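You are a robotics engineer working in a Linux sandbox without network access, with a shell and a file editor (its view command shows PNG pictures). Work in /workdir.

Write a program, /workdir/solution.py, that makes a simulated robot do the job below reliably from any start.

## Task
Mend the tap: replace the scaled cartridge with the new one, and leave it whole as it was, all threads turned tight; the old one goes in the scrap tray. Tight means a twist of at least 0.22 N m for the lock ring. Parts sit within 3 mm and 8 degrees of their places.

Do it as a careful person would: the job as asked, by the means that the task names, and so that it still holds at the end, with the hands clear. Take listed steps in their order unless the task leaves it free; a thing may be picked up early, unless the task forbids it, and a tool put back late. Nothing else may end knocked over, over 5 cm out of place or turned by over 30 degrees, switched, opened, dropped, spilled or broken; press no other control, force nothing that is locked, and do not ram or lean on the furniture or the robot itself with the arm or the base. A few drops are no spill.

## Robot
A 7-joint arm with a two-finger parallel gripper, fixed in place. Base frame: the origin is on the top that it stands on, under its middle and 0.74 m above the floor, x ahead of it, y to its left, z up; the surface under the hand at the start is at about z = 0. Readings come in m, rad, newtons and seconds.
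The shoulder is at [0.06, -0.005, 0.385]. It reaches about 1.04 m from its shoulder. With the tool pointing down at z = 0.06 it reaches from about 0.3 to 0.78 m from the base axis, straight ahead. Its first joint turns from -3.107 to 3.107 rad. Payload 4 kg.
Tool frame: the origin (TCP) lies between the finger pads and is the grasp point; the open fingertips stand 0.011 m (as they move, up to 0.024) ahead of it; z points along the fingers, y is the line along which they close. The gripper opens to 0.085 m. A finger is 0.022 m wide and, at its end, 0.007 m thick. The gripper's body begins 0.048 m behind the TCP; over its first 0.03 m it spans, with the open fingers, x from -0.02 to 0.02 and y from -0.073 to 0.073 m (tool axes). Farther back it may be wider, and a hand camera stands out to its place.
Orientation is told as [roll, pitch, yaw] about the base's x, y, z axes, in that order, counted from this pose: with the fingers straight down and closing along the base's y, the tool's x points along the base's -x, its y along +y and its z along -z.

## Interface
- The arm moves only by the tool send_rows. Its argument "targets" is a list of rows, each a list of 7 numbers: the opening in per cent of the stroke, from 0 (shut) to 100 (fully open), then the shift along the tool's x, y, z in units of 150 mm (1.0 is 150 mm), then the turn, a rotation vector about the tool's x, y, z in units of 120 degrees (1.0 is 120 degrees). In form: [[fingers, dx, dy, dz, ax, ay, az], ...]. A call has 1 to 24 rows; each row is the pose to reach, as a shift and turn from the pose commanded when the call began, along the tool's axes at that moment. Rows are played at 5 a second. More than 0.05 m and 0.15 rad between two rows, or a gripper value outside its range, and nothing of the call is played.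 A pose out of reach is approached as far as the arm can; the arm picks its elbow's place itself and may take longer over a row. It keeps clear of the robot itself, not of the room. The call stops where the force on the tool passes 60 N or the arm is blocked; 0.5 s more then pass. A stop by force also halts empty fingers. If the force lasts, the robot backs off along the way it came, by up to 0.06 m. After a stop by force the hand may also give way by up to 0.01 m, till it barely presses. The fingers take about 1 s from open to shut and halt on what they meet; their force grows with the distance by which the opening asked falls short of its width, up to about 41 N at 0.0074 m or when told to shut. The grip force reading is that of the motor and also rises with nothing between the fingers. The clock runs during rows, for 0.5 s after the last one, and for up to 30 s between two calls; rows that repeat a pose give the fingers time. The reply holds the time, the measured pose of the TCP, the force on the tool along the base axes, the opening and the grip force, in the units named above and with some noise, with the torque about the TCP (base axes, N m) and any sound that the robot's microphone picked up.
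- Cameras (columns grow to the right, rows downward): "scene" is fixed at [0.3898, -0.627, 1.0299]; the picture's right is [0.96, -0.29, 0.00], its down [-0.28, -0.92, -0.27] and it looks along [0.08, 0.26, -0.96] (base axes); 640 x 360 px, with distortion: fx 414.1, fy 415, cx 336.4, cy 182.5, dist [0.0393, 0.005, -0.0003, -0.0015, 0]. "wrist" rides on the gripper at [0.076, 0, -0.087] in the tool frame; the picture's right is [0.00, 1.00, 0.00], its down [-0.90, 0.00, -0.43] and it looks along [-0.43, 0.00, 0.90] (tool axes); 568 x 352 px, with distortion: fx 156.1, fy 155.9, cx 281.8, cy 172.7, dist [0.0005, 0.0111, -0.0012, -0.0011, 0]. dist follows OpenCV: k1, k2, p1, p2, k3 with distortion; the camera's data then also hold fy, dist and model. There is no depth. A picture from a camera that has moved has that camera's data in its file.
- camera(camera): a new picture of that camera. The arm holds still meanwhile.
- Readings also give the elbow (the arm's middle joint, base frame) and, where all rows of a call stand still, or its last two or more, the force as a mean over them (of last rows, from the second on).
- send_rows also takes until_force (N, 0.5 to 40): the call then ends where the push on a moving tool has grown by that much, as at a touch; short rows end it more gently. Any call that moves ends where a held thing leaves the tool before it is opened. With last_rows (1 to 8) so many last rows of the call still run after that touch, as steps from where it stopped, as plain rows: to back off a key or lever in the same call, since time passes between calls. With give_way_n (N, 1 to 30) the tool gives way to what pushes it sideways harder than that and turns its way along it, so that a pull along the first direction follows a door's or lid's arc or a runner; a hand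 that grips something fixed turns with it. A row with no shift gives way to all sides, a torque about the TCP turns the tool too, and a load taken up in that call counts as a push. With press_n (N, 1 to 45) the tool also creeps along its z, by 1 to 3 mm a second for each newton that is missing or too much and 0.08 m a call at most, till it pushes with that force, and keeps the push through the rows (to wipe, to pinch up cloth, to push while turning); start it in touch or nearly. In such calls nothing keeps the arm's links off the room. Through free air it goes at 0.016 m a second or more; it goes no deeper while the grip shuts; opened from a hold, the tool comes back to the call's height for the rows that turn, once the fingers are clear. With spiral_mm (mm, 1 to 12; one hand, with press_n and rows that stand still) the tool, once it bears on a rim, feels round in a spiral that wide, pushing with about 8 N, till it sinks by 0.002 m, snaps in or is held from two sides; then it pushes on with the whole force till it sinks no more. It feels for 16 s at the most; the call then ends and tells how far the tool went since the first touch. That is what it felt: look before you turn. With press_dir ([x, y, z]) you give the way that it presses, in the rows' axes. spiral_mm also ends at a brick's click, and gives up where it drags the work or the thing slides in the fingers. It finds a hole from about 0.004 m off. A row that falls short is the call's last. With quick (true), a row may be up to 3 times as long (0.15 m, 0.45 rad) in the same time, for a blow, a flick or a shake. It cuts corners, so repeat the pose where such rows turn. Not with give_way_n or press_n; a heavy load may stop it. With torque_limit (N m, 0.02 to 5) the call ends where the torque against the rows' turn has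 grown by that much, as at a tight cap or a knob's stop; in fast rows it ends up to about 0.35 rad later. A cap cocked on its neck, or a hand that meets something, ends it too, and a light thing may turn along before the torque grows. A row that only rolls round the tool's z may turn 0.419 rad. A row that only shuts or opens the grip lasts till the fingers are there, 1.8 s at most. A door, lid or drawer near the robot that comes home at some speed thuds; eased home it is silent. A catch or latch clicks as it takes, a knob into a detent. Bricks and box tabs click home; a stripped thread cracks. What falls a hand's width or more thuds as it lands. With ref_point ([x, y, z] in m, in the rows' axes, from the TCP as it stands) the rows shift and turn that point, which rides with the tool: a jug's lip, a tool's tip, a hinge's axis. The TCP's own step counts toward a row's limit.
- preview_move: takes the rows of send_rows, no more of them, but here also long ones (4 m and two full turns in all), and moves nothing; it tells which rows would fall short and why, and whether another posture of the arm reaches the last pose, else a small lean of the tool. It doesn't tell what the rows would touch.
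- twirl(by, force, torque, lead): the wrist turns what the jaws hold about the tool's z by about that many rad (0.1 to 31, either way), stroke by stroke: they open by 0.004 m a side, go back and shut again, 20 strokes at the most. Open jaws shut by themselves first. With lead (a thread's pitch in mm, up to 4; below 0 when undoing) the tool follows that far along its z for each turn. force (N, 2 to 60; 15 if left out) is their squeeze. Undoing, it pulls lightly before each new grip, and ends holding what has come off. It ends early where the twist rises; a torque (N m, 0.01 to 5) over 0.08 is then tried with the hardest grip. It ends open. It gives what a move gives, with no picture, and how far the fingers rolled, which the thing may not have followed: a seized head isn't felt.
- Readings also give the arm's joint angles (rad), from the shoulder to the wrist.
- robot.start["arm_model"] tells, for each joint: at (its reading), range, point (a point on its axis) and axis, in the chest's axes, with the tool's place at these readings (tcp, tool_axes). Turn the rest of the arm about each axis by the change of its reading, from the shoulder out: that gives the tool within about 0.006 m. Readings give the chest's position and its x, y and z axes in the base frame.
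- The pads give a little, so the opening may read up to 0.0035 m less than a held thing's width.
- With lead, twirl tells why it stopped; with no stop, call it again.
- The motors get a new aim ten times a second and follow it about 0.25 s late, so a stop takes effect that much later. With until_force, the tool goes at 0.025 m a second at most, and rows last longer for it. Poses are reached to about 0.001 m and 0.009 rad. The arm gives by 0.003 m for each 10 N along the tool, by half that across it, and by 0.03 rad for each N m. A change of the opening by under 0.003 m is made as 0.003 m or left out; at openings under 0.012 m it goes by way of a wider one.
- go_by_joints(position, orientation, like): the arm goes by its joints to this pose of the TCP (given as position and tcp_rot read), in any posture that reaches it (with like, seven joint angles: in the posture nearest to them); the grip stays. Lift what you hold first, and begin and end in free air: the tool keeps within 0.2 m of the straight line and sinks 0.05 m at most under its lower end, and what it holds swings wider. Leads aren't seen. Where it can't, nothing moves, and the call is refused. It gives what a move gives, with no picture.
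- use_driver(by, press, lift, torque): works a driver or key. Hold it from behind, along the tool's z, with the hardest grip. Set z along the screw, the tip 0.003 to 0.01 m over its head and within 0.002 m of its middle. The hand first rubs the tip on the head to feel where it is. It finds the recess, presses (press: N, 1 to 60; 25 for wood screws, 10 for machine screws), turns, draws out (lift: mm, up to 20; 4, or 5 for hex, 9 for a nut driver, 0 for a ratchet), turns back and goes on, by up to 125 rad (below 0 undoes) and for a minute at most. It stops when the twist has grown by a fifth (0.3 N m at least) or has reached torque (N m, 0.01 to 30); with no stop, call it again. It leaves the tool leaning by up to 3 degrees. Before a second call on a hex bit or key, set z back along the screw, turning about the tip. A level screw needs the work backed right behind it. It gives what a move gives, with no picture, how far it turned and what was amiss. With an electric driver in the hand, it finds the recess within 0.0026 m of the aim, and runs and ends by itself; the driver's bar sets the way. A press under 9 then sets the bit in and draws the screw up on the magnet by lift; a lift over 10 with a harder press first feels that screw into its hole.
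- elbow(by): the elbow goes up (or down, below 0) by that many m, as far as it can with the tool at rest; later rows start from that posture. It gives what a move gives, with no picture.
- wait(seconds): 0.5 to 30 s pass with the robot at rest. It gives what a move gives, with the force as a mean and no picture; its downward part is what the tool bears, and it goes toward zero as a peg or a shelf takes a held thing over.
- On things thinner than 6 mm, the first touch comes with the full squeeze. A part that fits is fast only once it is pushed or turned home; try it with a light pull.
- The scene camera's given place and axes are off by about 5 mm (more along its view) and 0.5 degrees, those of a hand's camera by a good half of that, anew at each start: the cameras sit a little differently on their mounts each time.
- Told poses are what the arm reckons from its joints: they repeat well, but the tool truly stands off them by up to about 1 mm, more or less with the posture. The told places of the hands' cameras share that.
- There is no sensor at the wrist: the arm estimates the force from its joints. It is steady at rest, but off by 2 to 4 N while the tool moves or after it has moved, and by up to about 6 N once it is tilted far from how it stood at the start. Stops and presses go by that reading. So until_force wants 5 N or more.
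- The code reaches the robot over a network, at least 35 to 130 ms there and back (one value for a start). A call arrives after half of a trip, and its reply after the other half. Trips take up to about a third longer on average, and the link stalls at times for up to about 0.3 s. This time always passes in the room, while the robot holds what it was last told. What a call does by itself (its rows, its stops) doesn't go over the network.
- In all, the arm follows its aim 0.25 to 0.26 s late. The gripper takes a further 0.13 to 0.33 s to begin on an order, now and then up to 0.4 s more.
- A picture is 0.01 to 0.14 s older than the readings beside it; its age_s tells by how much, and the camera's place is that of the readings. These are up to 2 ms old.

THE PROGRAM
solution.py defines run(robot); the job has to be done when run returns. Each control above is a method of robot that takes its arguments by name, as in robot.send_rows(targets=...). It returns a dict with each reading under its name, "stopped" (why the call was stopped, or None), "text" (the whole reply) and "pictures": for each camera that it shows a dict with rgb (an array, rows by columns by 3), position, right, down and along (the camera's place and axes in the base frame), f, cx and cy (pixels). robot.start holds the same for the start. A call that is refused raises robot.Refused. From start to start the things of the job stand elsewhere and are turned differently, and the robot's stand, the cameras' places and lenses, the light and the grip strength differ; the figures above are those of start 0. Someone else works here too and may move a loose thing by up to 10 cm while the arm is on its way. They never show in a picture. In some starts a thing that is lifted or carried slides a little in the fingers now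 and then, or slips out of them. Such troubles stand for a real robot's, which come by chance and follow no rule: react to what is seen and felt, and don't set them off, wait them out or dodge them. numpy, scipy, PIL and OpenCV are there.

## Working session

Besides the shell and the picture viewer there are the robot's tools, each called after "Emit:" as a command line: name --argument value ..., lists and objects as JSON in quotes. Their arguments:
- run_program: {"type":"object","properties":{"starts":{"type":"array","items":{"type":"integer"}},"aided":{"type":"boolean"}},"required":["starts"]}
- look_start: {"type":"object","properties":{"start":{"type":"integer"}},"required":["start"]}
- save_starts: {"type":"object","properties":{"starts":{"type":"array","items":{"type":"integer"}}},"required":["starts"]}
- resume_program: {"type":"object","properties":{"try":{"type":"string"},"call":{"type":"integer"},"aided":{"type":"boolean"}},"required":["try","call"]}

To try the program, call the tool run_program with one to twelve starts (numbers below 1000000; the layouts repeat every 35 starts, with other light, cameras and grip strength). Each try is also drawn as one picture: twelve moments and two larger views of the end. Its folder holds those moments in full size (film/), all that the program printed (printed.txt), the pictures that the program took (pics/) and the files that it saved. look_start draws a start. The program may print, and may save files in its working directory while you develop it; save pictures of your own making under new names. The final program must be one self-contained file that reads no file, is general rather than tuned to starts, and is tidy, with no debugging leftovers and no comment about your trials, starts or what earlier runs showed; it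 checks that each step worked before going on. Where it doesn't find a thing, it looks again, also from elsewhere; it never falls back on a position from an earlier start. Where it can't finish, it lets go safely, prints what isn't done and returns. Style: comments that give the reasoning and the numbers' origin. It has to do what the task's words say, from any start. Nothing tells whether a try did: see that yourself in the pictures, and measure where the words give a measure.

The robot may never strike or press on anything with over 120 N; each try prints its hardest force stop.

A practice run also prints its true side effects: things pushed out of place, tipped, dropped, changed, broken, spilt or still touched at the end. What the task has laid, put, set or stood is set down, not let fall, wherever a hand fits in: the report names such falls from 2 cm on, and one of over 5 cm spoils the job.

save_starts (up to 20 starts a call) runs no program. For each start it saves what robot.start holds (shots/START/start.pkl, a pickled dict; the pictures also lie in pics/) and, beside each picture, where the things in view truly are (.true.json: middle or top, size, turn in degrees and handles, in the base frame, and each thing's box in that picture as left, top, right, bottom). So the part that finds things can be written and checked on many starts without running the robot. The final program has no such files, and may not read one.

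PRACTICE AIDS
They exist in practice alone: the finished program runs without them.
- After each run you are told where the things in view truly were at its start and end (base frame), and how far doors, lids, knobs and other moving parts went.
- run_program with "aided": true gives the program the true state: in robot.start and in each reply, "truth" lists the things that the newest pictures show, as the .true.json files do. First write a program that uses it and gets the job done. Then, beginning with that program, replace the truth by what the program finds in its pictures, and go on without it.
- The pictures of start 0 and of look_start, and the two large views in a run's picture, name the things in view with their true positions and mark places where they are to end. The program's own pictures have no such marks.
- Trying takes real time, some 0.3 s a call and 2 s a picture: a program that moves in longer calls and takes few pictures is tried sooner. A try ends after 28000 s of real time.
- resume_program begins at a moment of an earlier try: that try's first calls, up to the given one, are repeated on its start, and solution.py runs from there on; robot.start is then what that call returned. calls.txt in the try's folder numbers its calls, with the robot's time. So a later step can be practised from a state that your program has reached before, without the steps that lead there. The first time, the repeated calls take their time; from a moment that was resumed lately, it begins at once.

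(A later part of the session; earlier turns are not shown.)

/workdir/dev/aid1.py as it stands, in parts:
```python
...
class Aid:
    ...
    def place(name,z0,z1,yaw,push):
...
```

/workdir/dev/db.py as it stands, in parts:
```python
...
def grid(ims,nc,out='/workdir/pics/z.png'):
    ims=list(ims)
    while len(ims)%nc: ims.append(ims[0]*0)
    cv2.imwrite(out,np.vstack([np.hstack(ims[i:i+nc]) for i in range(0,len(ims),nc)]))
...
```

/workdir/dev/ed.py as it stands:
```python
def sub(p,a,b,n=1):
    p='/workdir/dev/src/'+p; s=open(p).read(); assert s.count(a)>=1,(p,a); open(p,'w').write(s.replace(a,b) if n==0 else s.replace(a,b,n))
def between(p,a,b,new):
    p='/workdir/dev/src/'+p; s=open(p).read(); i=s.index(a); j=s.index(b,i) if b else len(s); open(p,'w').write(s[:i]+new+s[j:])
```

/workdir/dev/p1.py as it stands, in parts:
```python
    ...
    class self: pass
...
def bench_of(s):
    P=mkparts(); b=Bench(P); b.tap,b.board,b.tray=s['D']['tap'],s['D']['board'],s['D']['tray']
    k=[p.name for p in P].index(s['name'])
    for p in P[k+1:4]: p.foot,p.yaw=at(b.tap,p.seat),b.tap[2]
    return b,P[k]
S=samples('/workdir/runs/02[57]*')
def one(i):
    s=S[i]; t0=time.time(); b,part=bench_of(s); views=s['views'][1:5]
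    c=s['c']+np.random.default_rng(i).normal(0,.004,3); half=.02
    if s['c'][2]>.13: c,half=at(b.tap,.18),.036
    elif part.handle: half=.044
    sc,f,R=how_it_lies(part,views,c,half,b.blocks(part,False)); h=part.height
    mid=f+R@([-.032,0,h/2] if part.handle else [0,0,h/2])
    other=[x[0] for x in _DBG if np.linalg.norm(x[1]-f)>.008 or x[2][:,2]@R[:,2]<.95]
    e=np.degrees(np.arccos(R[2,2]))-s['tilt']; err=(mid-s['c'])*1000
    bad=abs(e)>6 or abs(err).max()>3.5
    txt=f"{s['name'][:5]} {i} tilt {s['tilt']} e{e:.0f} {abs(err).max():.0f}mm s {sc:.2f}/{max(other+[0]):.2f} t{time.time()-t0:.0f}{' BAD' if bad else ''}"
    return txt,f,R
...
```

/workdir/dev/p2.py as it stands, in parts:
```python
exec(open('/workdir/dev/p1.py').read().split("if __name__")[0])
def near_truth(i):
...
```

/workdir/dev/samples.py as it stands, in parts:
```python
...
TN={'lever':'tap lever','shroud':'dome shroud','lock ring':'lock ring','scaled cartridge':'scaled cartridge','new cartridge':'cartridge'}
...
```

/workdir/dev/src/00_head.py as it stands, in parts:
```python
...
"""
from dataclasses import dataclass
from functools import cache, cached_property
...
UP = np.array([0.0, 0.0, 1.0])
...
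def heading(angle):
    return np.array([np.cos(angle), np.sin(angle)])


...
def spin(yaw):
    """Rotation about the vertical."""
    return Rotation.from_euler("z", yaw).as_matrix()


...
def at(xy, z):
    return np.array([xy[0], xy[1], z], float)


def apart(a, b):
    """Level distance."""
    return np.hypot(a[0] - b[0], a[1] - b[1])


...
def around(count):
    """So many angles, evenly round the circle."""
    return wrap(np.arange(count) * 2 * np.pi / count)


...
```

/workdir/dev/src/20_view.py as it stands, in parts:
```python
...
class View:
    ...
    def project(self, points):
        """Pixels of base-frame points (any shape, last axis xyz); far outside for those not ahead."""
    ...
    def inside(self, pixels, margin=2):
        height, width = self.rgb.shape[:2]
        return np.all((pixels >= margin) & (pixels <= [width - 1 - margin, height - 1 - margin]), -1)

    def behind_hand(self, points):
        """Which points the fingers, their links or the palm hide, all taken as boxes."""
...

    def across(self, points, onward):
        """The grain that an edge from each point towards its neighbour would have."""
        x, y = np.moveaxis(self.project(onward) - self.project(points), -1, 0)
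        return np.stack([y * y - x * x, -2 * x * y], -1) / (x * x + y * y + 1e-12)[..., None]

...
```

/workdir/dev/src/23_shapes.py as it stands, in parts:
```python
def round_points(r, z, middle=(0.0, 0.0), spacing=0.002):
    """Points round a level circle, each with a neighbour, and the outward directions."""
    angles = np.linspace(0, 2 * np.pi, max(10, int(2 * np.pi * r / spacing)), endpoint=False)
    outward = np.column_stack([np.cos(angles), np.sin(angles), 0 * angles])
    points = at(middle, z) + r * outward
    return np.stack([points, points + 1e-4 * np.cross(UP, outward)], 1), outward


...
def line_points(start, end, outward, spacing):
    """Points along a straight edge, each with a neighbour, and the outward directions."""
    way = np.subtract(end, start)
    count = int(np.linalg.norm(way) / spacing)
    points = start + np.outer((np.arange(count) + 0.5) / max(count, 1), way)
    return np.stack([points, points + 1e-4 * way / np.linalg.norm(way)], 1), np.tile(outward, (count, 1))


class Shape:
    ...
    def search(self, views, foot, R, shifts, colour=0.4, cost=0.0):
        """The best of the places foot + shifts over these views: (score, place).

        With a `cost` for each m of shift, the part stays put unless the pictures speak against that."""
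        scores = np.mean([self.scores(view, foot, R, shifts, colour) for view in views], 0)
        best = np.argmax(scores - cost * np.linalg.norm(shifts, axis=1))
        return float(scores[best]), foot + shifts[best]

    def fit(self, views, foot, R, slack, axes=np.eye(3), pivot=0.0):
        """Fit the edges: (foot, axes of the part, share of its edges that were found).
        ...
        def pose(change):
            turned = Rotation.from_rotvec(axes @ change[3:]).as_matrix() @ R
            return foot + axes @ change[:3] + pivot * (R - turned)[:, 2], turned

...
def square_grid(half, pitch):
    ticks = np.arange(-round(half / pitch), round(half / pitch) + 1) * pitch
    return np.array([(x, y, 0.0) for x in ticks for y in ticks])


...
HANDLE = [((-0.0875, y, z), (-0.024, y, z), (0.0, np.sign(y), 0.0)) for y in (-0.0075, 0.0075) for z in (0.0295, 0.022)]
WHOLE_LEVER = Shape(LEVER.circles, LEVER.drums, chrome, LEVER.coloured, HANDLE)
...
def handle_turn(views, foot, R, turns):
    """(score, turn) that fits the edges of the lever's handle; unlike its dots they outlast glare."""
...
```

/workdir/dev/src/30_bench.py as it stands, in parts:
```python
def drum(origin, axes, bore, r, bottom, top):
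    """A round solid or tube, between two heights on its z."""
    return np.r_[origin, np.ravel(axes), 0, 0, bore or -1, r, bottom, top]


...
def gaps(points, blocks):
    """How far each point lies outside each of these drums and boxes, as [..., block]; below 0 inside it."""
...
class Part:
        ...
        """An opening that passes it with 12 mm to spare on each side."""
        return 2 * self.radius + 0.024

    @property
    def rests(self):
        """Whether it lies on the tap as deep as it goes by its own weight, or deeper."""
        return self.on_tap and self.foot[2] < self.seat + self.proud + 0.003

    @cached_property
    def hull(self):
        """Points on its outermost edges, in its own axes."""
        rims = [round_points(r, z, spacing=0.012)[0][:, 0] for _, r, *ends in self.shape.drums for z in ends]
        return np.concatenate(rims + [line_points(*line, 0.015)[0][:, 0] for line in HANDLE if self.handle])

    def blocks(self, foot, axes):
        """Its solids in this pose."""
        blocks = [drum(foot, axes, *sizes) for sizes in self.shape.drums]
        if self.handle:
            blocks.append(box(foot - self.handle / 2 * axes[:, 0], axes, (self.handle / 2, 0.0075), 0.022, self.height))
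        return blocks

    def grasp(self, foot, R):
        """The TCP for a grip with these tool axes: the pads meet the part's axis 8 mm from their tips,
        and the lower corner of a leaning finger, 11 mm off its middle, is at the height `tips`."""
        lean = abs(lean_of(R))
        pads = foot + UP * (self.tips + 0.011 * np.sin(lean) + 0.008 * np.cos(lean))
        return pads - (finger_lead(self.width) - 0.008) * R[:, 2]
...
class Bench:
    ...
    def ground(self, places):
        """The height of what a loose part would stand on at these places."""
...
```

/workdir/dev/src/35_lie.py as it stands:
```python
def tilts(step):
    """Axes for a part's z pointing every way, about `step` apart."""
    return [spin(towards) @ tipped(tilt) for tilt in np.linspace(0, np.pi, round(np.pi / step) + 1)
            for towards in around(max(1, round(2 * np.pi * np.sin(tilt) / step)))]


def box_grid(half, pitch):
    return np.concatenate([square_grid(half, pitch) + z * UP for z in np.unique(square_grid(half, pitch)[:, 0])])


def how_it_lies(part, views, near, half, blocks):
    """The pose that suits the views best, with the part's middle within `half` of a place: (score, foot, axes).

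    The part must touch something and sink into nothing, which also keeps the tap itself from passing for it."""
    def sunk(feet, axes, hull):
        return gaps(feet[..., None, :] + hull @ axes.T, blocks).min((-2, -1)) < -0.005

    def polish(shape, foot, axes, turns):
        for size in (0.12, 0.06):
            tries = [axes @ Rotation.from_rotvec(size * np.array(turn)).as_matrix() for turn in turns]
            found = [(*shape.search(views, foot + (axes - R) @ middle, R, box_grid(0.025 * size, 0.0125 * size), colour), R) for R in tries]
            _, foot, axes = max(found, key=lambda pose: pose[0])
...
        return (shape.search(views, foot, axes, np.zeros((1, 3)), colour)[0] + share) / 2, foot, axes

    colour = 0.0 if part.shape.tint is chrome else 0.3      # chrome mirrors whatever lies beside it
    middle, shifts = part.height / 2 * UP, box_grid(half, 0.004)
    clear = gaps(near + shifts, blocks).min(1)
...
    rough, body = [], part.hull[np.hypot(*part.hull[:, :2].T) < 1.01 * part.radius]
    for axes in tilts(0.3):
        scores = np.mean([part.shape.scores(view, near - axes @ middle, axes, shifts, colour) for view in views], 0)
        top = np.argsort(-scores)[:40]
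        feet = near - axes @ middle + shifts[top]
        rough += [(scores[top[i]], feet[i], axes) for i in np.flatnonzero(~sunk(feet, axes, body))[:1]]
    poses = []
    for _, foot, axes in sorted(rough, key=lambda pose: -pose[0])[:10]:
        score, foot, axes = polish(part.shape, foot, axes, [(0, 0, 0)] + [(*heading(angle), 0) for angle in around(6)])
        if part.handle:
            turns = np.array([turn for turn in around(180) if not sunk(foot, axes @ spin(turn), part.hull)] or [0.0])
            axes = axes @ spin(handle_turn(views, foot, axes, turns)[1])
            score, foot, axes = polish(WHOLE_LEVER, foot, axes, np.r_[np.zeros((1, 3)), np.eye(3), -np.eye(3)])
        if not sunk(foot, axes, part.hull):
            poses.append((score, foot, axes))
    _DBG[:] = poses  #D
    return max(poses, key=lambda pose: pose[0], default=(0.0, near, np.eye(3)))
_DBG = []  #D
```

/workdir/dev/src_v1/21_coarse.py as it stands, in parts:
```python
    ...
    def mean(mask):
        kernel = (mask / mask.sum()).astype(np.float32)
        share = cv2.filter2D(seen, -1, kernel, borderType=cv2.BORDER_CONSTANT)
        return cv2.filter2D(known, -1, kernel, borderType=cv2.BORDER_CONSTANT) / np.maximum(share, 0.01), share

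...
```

View /workdir/pics/z.png

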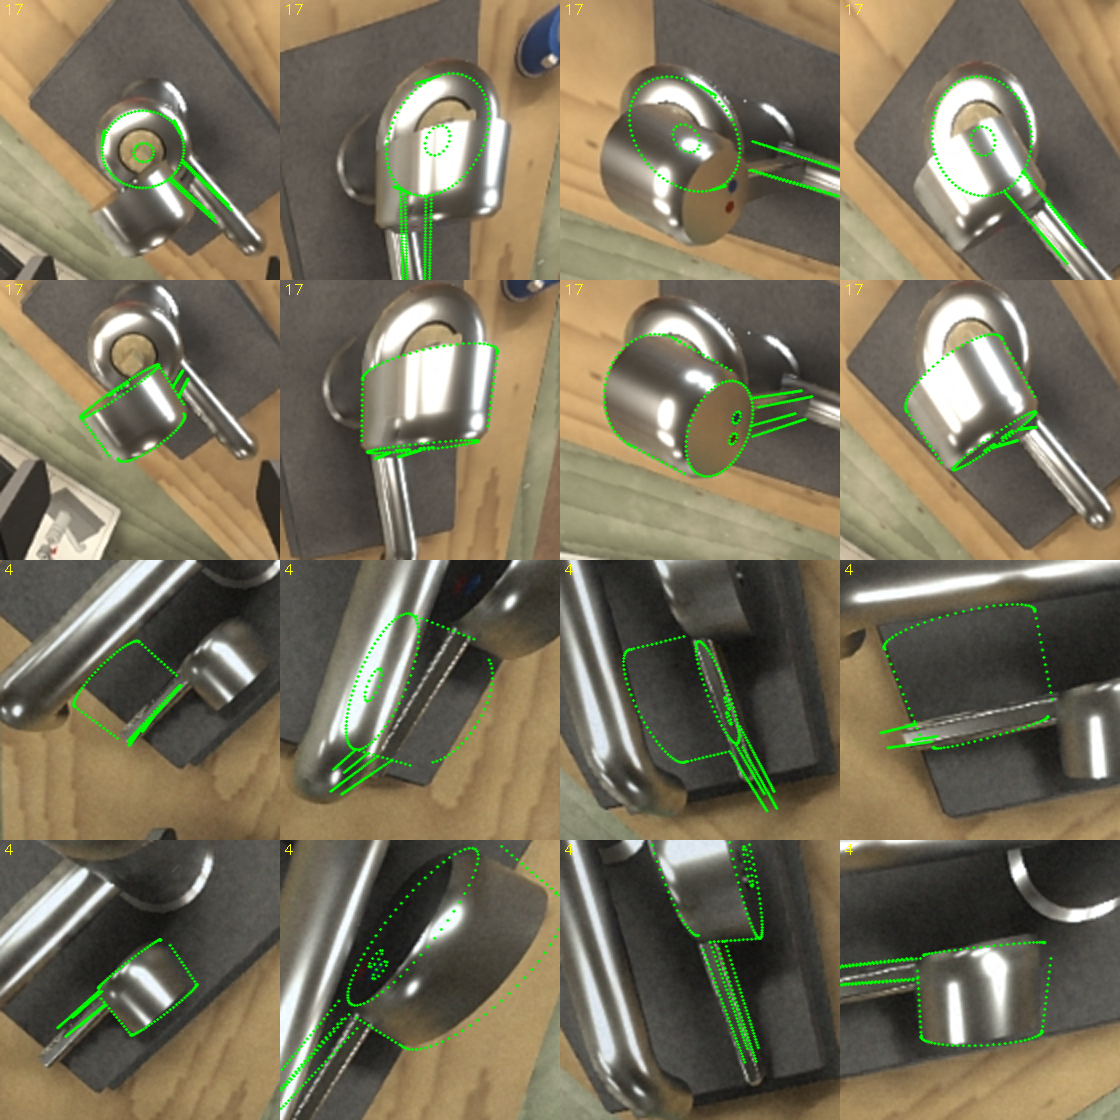

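```bash
cd /workdir && python3 - <<'E'
exec(open('dev/ed.py').read())
sub('20_view.py','    def across(self','''    def softened(self, point, spread):
        """A copy whose grain is blurred by `spread`, as seen at this point, for searches on a coarse grid."""
        soft = copy(self)
        soft.grain = cv2.GaussianBlur(self.grain, (0, 0), self.focal[0] * spread / np.linalg.norm(point - self.origin))
        return soft

    def across(self''')
sub('00_head.py','from dataclasses','from copy import copy\nfrom dataclasses')
between('35_lie.py','def how_it_lies','_DBG = []','''def how_it_lies(part, views, near, half, blocks):
    """The pose that suits the views best, with the part's middle within `half` of a place: (score, foot, axes).

    The part must touch something and sink into nothing, which also keeps the tap itself from passing for it."""
    def sunk(feet, axes, hull):
        return gaps(feet[..., None, :] + hull @ axes.T, blocks).min((-2, -1)) < -0.005

    def best(poses, count):
        return sorted(poses, key=lambda pose: -pose[0])[:count]

    def nudged(shape, views, foot, axes, size):
        """The best pose one step of this size (rad) away, with the shifts that such a turn gives the rim."""
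        turns = [(0, 0, 0)] + [(*heading(angle), 0) for angle in around(6)] + [UP, -UP] * bool(shape.lines)
        tries = [axes @ Rotation.from_rotvec(size * np.array(turn)).as_matrix() for turn in turns]
        shifts = box_grid(0.03 * size, 0.015 * size)
        return best([(*shape.search(views, foot + (axes - R) @ middle, R, shifts, colour), R) for R in tries], 1)[0]

    def fitted(shape, foot, axes):
        _, foot, axes = nudged(shape, views, foot, axes, 0.06)
        foot, axes, share = shape.fit(views, foot, axes, [0.002] * 3 + [0.06, 0.06, 0.06 if shape.lines else 1e-4], axes, middle[2])
        return (shape.search(views, foot, axes, np.zeros((1, 3)), colour)[0] + share) / 2, foot, axes

    colour = 0.0 if part.shape.tint is chrome else 0.3      # chrome mirrors whatever lies beside it
    middle, shifts = part.height / 2 * UP, box_grid(half, 0.004)
    clear = gaps(near + shifts, blocks).min(1)
    shifts = shifts[(clear > -0.004) & (clear < np.hypot(part.radius, middle[2]) + 0.005)]
    body = part.hull[np.hypot(*part.hull[:, :2].T) < 1.01 * part.radius]
    soft, poses = [view.softened(near, SOFT) for view in views], []
    for axes in tilts(STEP):
        scores = np.mean([part.shape.scores(view, near - axes @ middle, axes, shifts, colour) for view in soft], 0)
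        top = np.argsort(-scores)[:60]
        feet = near - axes @ middle + shifts[top]
        poses += [(scores[top[i]], feet[i], axes) for i in np.flatnonzero(~sunk(feet, axes, body))[:1]]
    _DBG[:] = [best(poses, 400)]  #D
    poses = [nudged(part.shape, views, foot, axes, 0.13) for _, foot, axes in best(poses, 30)]
    poses = [fitted(part.shape, foot, axes) for _, foot, axes in best(poses, 8)]
    for i, (_, foot, axes) in enumerate(poses if part.handle else []):
        turns = np.array([turn for turn in around(180) if not sunk(foot, axes @ spin(turn), part.hull)] or [0.0])
        poses[i] = fitted(WHOLE_LEVER, foot, axes @ spin(handle_turn(views, foot, axes, turns)[1]))
    poses = [pose for pose in poses if not sunk(*pose[1:], part.hull)]
    _DBG.extend(poses)  #D
    return best(poses + [(0.0, near, np.eye(3))], 1)[0]
SOFT, STEP = 0.0015, 0.26
''')
E
python3 - <<'E'
import re
s=open('/workdir/dev/p1.py').read()
s=s.replace("for x in _DBG if","for x in _DBG[1:] if").replace("    txt=f","    rank=[k for k,x in enumerate(_DBG[0]) if np.linalg.norm(x[1]-f)<.008 and x[2][:,2]@R[:,2]>.95][:1]\n    txt=f").replace("t{time.time()-t0:.0f}","r{rank} t{time.time()-t0:.0f}").replace("def one(i):","SOFT=float(__import__('os').environ.get('SOFT',SOFT))\ndef one(i):")
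open('/workdir/dev/p1.py','w').write(s)
E
export OMP_NUM_THREADS=1 OPENBLAS_NUM_THREADS=1; python3 dev/p1.py lever 13; SOFT=0.0008 python3 dev/p1.py lever 13
```

```text
lever 0 tilt 71 e0 1mm s 0.62/0.44 r[15] t12 | lever 1 tilt 180 e-1 0mm s 0.69/0.00 r[0] t11 | lever 10 tilt 139 e-1 2mm s 0.61/0.39 r[0] t13 | lever 12 tilt 161 e4 1mm s 0.68/0.00 r[0] t11 | lever 17 tilt 81 e-0 1mm s 0.56/0.48 r[29] t11 | lever 23 tilt 0 e1 1mm s 0.61/0.00 r[1] t12 | lever 26 tilt 34 e-2 2mm s 0.52/0.32 r[2] t12 | lever 31 tilt 38 e1 1mm s 0.66/0.48 r[5] t11 | lever 4 tilt 88 e5 42mm s 0.39/0.34 r[8] t13 BAD | lever 8 tilt 16 e-1 1mm s 0.67/0.53 r[0] t11 | shrou 13 tilt 109 e-4 1mm s 0.58/0.52 r[0] t5
lever 0 tilt 71 e0 1mm s 0.62/0.41 r[2] t11 | lever 1 tilt 180 e-1 0mm s 0.69/0.00 r[0] t11 | lever 10 tilt 139 e-1 2mm s 0.61/0.39 r[0] t13 | lever 12 tilt 161 e4 1mm s 0.68/0.00 r[0] t11 | lever 17 tilt 81 e-0 1mm s 0.56/0.48 r[28] t11 | lever 23 tilt 0 e1 1mm s 0.61/0.00 r[1] t13 | lever 26 tilt 34 e-2 2mm s 0.52/0.31 r[3] t13 | lever 31 tilt 38 e1 1mm s 0.66/0.48 r[5] t13 | lever 4 tilt 88 e-1 40mm s 0.38/0.34 r[] t12 BAD | lever 8 tilt 16 e-1 1mm s 0.67/0.53 r[0] t10 | shrou 13 tilt 109 e-4 1mm s 0.58/0.52 r[0] t5
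```

```bash
cd /workdir && python3 - <<'E'
exec(open('dev/ed.py').read())
sub('30_bench.py','[drum(foot, axes, *sizes) for sizes in self.shape.drums]','[drum(foot, axes, 0, r, 0, top) for _, r, _, top in self.shape.drums]')
sub('35_lie.py','''    def best(poses, count):
        return sorted(poses, key=lambda pose: -pose[0])[:count]
''','''    def best(poses, count, alike=0.0):
        """So many of the best, without those that lie like a better one to within this angle."""
        kept = []
        for pose in sorted(poses, key=lambda pose: -pose[0]):
            if len(kept) < count and all(np.linalg.norm(pose[1] + pose[2] @ middle - foot - axes @ middle) >= 0.02 * alike
                                         or pose[2][:, 2] @ axes[:, 2] <= np.cos(alike) for _, foot, axes in kept):
                kept.append(pose)
        return kept
''')
sub('35_lie.py','best(poses, 400)','best(poses, 100, 0.4)')
sub('35_lie.py','best(poses, 30)','best(poses, 30, 0.4)')
sub('35_lie.py','best(poses, 8)','best(poses, 8, 0.15)')
sub('35_lie.py','''        top = np.argsort(-scores)[:60]''','''        top = np.argsort(-scores)[:40]''')
sub('35_lie.py','''body))[:1]]''','''body))[:12]]''')
sub('35_lie.py','0.0015, 0.26','0.001, 0.26')
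E
export OMP_NUM_THREADS=1 OPENBLAS_NUM_THREADS=1; python3 dev/p1.py lever 13
```

```text
lever 0 tilt 71 e0 1mm s 0.62/0.39 r[1] t11 | lever 1 tilt 180 e-1 0mm s 0.69/0.00 r[0] t11 | lever 10 tilt 139 e-1 2mm s 0.61/0.39 r[0] t12 | lever 12 tilt 161 e4 1mm s 0.68/0.45 r[0] t10 | lever 17 tilt 81 e-0 1mm s 0.56/0.35 r[7] t11 | lever 23 tilt 0 e2 0mm s 0.60/0.00 r[1] t10 | lever 26 tilt 34 e-2 3mm s 0.50/0.31 r[2] t12 | lever 31 tilt 38 e1 1mm s 0.66/0.48 r[2] t10 | lever 4 tilt 88 e5 42mm s 0.39/0.36 r[11] t12 BAD | lever 8 tilt 16 e-1 1mm s 0.67/0.52 r[0] t10 | shrou 13 tilt 109 e-3 1mm s 0.58/0.52 r[0] t5
```

```bash
cd /workdir && python3 - <<'E'
exec(open('dev/ed.py').read())
sub('35_lie.py','def how_it_lies','''def likely_places(part, view, near, bench):
    """(score, middle) of the places within 0.15 of `near` that look most like the part, lying anyhow."""
    blocks, found = bench.blocks(but=part, leaflet=False), []
    for tile in at(near, 0) + square_grid(0.1, 0.1):
        places = tile + square_grid(0.05, 0.003)
        places[:, 2] = bench.ground(places)
        # Neither inside nor behind a known thing, which would pass for the part too easily.
        sight = places[:, None] + 0.015 * UP + np.arange(0, 0.55, 0.035)[:, None] * (view.origin - places[:, None])
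        places = places[(gaps(sight, blocks).min((1, 2)) > 0.005) & view.inside(view.project(places), 12)
                        & ~view.behind_hand(places)]
        for axes in tilts(0.52) if len(places) else ():
            foot = tile + UP * np.max(-part.body @ axes[2]) - at(axes[:, 2], 0) * part.height / 2
            score, seen = part.shape.search([view], foot, axes, places - tile, COL)
            found.append((score, seen + axes[:, 2] * part.height / 2))
    found.sort(key=lambda place: -place[0])
    return [(score, middle) for i, (score, middle) in enumerate(found) if all(apart(middle, other) > 0.02 for _, other in found[:i])]
COL = 0.3


def how_it_lies''')
sub('35_lie.py','''    body = part.hull[np.hypot(*part.hull[:, :2].T) < 1.01 * part.radius]
''','')
sub('35_lie.py','sunk(feet, axes, body)','sunk(feet, axes, part.body)')
between('30_bench.py','    @cached_property\n    def hull','    def blocks(self, foot','''    @cached_property
    def body(self):
        """Points on the rims of its drums, in its own axes."""
        return np.concatenate([round_points(r, z, spacing=0.012)[0][:, 0] for _, r, *ends in self.shape.drums for z in ends])

    @cached_property
    def hull(self):
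        """These and points on its handle."""
        return np.concatenate([self.body] + [line_points(*line, 0.015)[0][:, 0] for line in HANDLE if self.handle])

''')
E
cat > dev/p6.py <<'E'
exec(open('/workdir/dev/p1.py').read().split("if __name__")[0])
import os
COL=float(os.environ.get('COL',COL))
def two(i):
    s=S[i]; t0=time.time(); b,part=bench_of(s); v=s['views'][0]
    for t in s['truth']:
        for p in b.parts:
            if p is not part and TN[p.name]==t['name'] and p.foot is None: p.foot=at(t['centre'],t['foot_top_z'][1]-p.height)+(at(.032*heading(np.radians(t['yaw'])),0) if p.handle else 0); p.yaw=np.radians(t['yaw'])
    L=likely_places(part,v,v.origin,b)
    hit=[k for k,(sc,m) in enumerate(L) if (abs(np.linalg.norm(m-s['c'])-.03)<.016 and apart(m,s['c'])<.04 if part.handle else apart(m,s['c'])<.015)][:1]
    other=max(sc for k,(sc,m) in enumerate(L) if k not in hit)
    return f"{s['name'][:5]} {i} {s['tilt']} r{hit} {L[hit[0]][0] if hit else 0:.2f}/{other:.2f}"+(f' t{time.time()-t0:.0f}' if i<2 else '')
if __name__=='__main__':
    with Pool(2) as p: print(' | '.join(sorted(p.map(two,[i for i,s in enumerate(S) if s['c'][2]<.13],1))))
E
export OMP_NUM_THREADS=1 OPENBLAS_NUM_THREADS=1; python3 dev/p6.py; COL=0 python3 dev/p6.py
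```

```text
lever 1 180 r[0] 0.91/0.47 t1 | lever 10 139 r[19] 0.28/0.65 | lever 12 161 r[0] 0.65/0.42 | lever 23 0 r[0] 0.70/0.48 | lever 26 34 r[12] 0.34/0.51 | lever 31 38 r[2] 0.36/0.42 | lever 4 88 r[0] 0.48/0.46 | lever 8 16 r[2] 0.48/0.53 | lock  14 180 r[0] 0.83/0.38 | lock  20 0 r[0] 0.79/0.48 | lock  28 15 r[0] 0.68/0.43 | new c 11 84 r[0] 0.62/0.21 | new c 16 90 r[0] 0.62/0.52 | new c 18 90 r[0] 0.57/0.38 | new c 22 90 r[0] 0.53/0.29 | new c 25 90 r[0] 0.51/0.28 | new c 30 86 r[0] 0.55/0.45 | new c 34 90 r[0] 0.70/0.51 | new c 7 110 r[0] 0.54/0.49 | new c 9 56 r[0] 0.55/0.31 | scale 29 111 r[] 0.00/0.47 | shrou 13 109 r[0] 0.57/0.38 | shrou 19 180 r[0] 0.79/0.47 | shrou 2 180 r[0] 0.83/0.49 | shrou 27 180 r[0] 0.58/0.46 | shrou 32 180 r[0] 0.56/0.41 | shrou 5 0 r[0] 0.70/0.41
lever 1 180 r[0] 0.93/0.59 t1 | lever 10 139 r[0] 0.77/0.49 | lever 12 161 r[0] 0.65/0.54 | lever 23 0 r[1] 0.64/0.68 | lever 26 34 r[11] 0.36/0.58 | lever 31 38 r[1] 0.47/0.48 | lever 4 88 r[0] 0.52/0.50 | lever 8 16 r[2] 0.54/0.69 | lock  14 180 r[0] 0.80/0.54 | lock  20 0 r[0] 0.84/0.63 | lock  28 15 r[0] 0.98/0.62 | new c 11 84 r[0] 0.58/0.56 | new c 16 90 r[0] 0.60/0.46 | new c 18 90 r[] 0.00/0.55 | new c 22 90 r[0] 0.59/0.42 | new c 25 90 r[0] 0.46/0.40 | new c 30 86 r[1] 0.52/0.65 | new c 34 90 r[1] 0.64/0.68 | new c 7 110 r[0] 0.53/0.47 | new c 9 56 r[] 0.00/0.59 | scale 29 111 r[2] 0.41/0.52 | shrou 13 109 r[0] 0.54/0.49 | shrou 19 180 r[0] 0.79/0.56 | shrou 2 180 r[0] 0.82/0.51 | shrou 27 180 r[0] 0.63/0.56 | shrou 32 180 r[0] 0.72/0.59 | shrou 5 0 r[0] 0.62/0.43
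```

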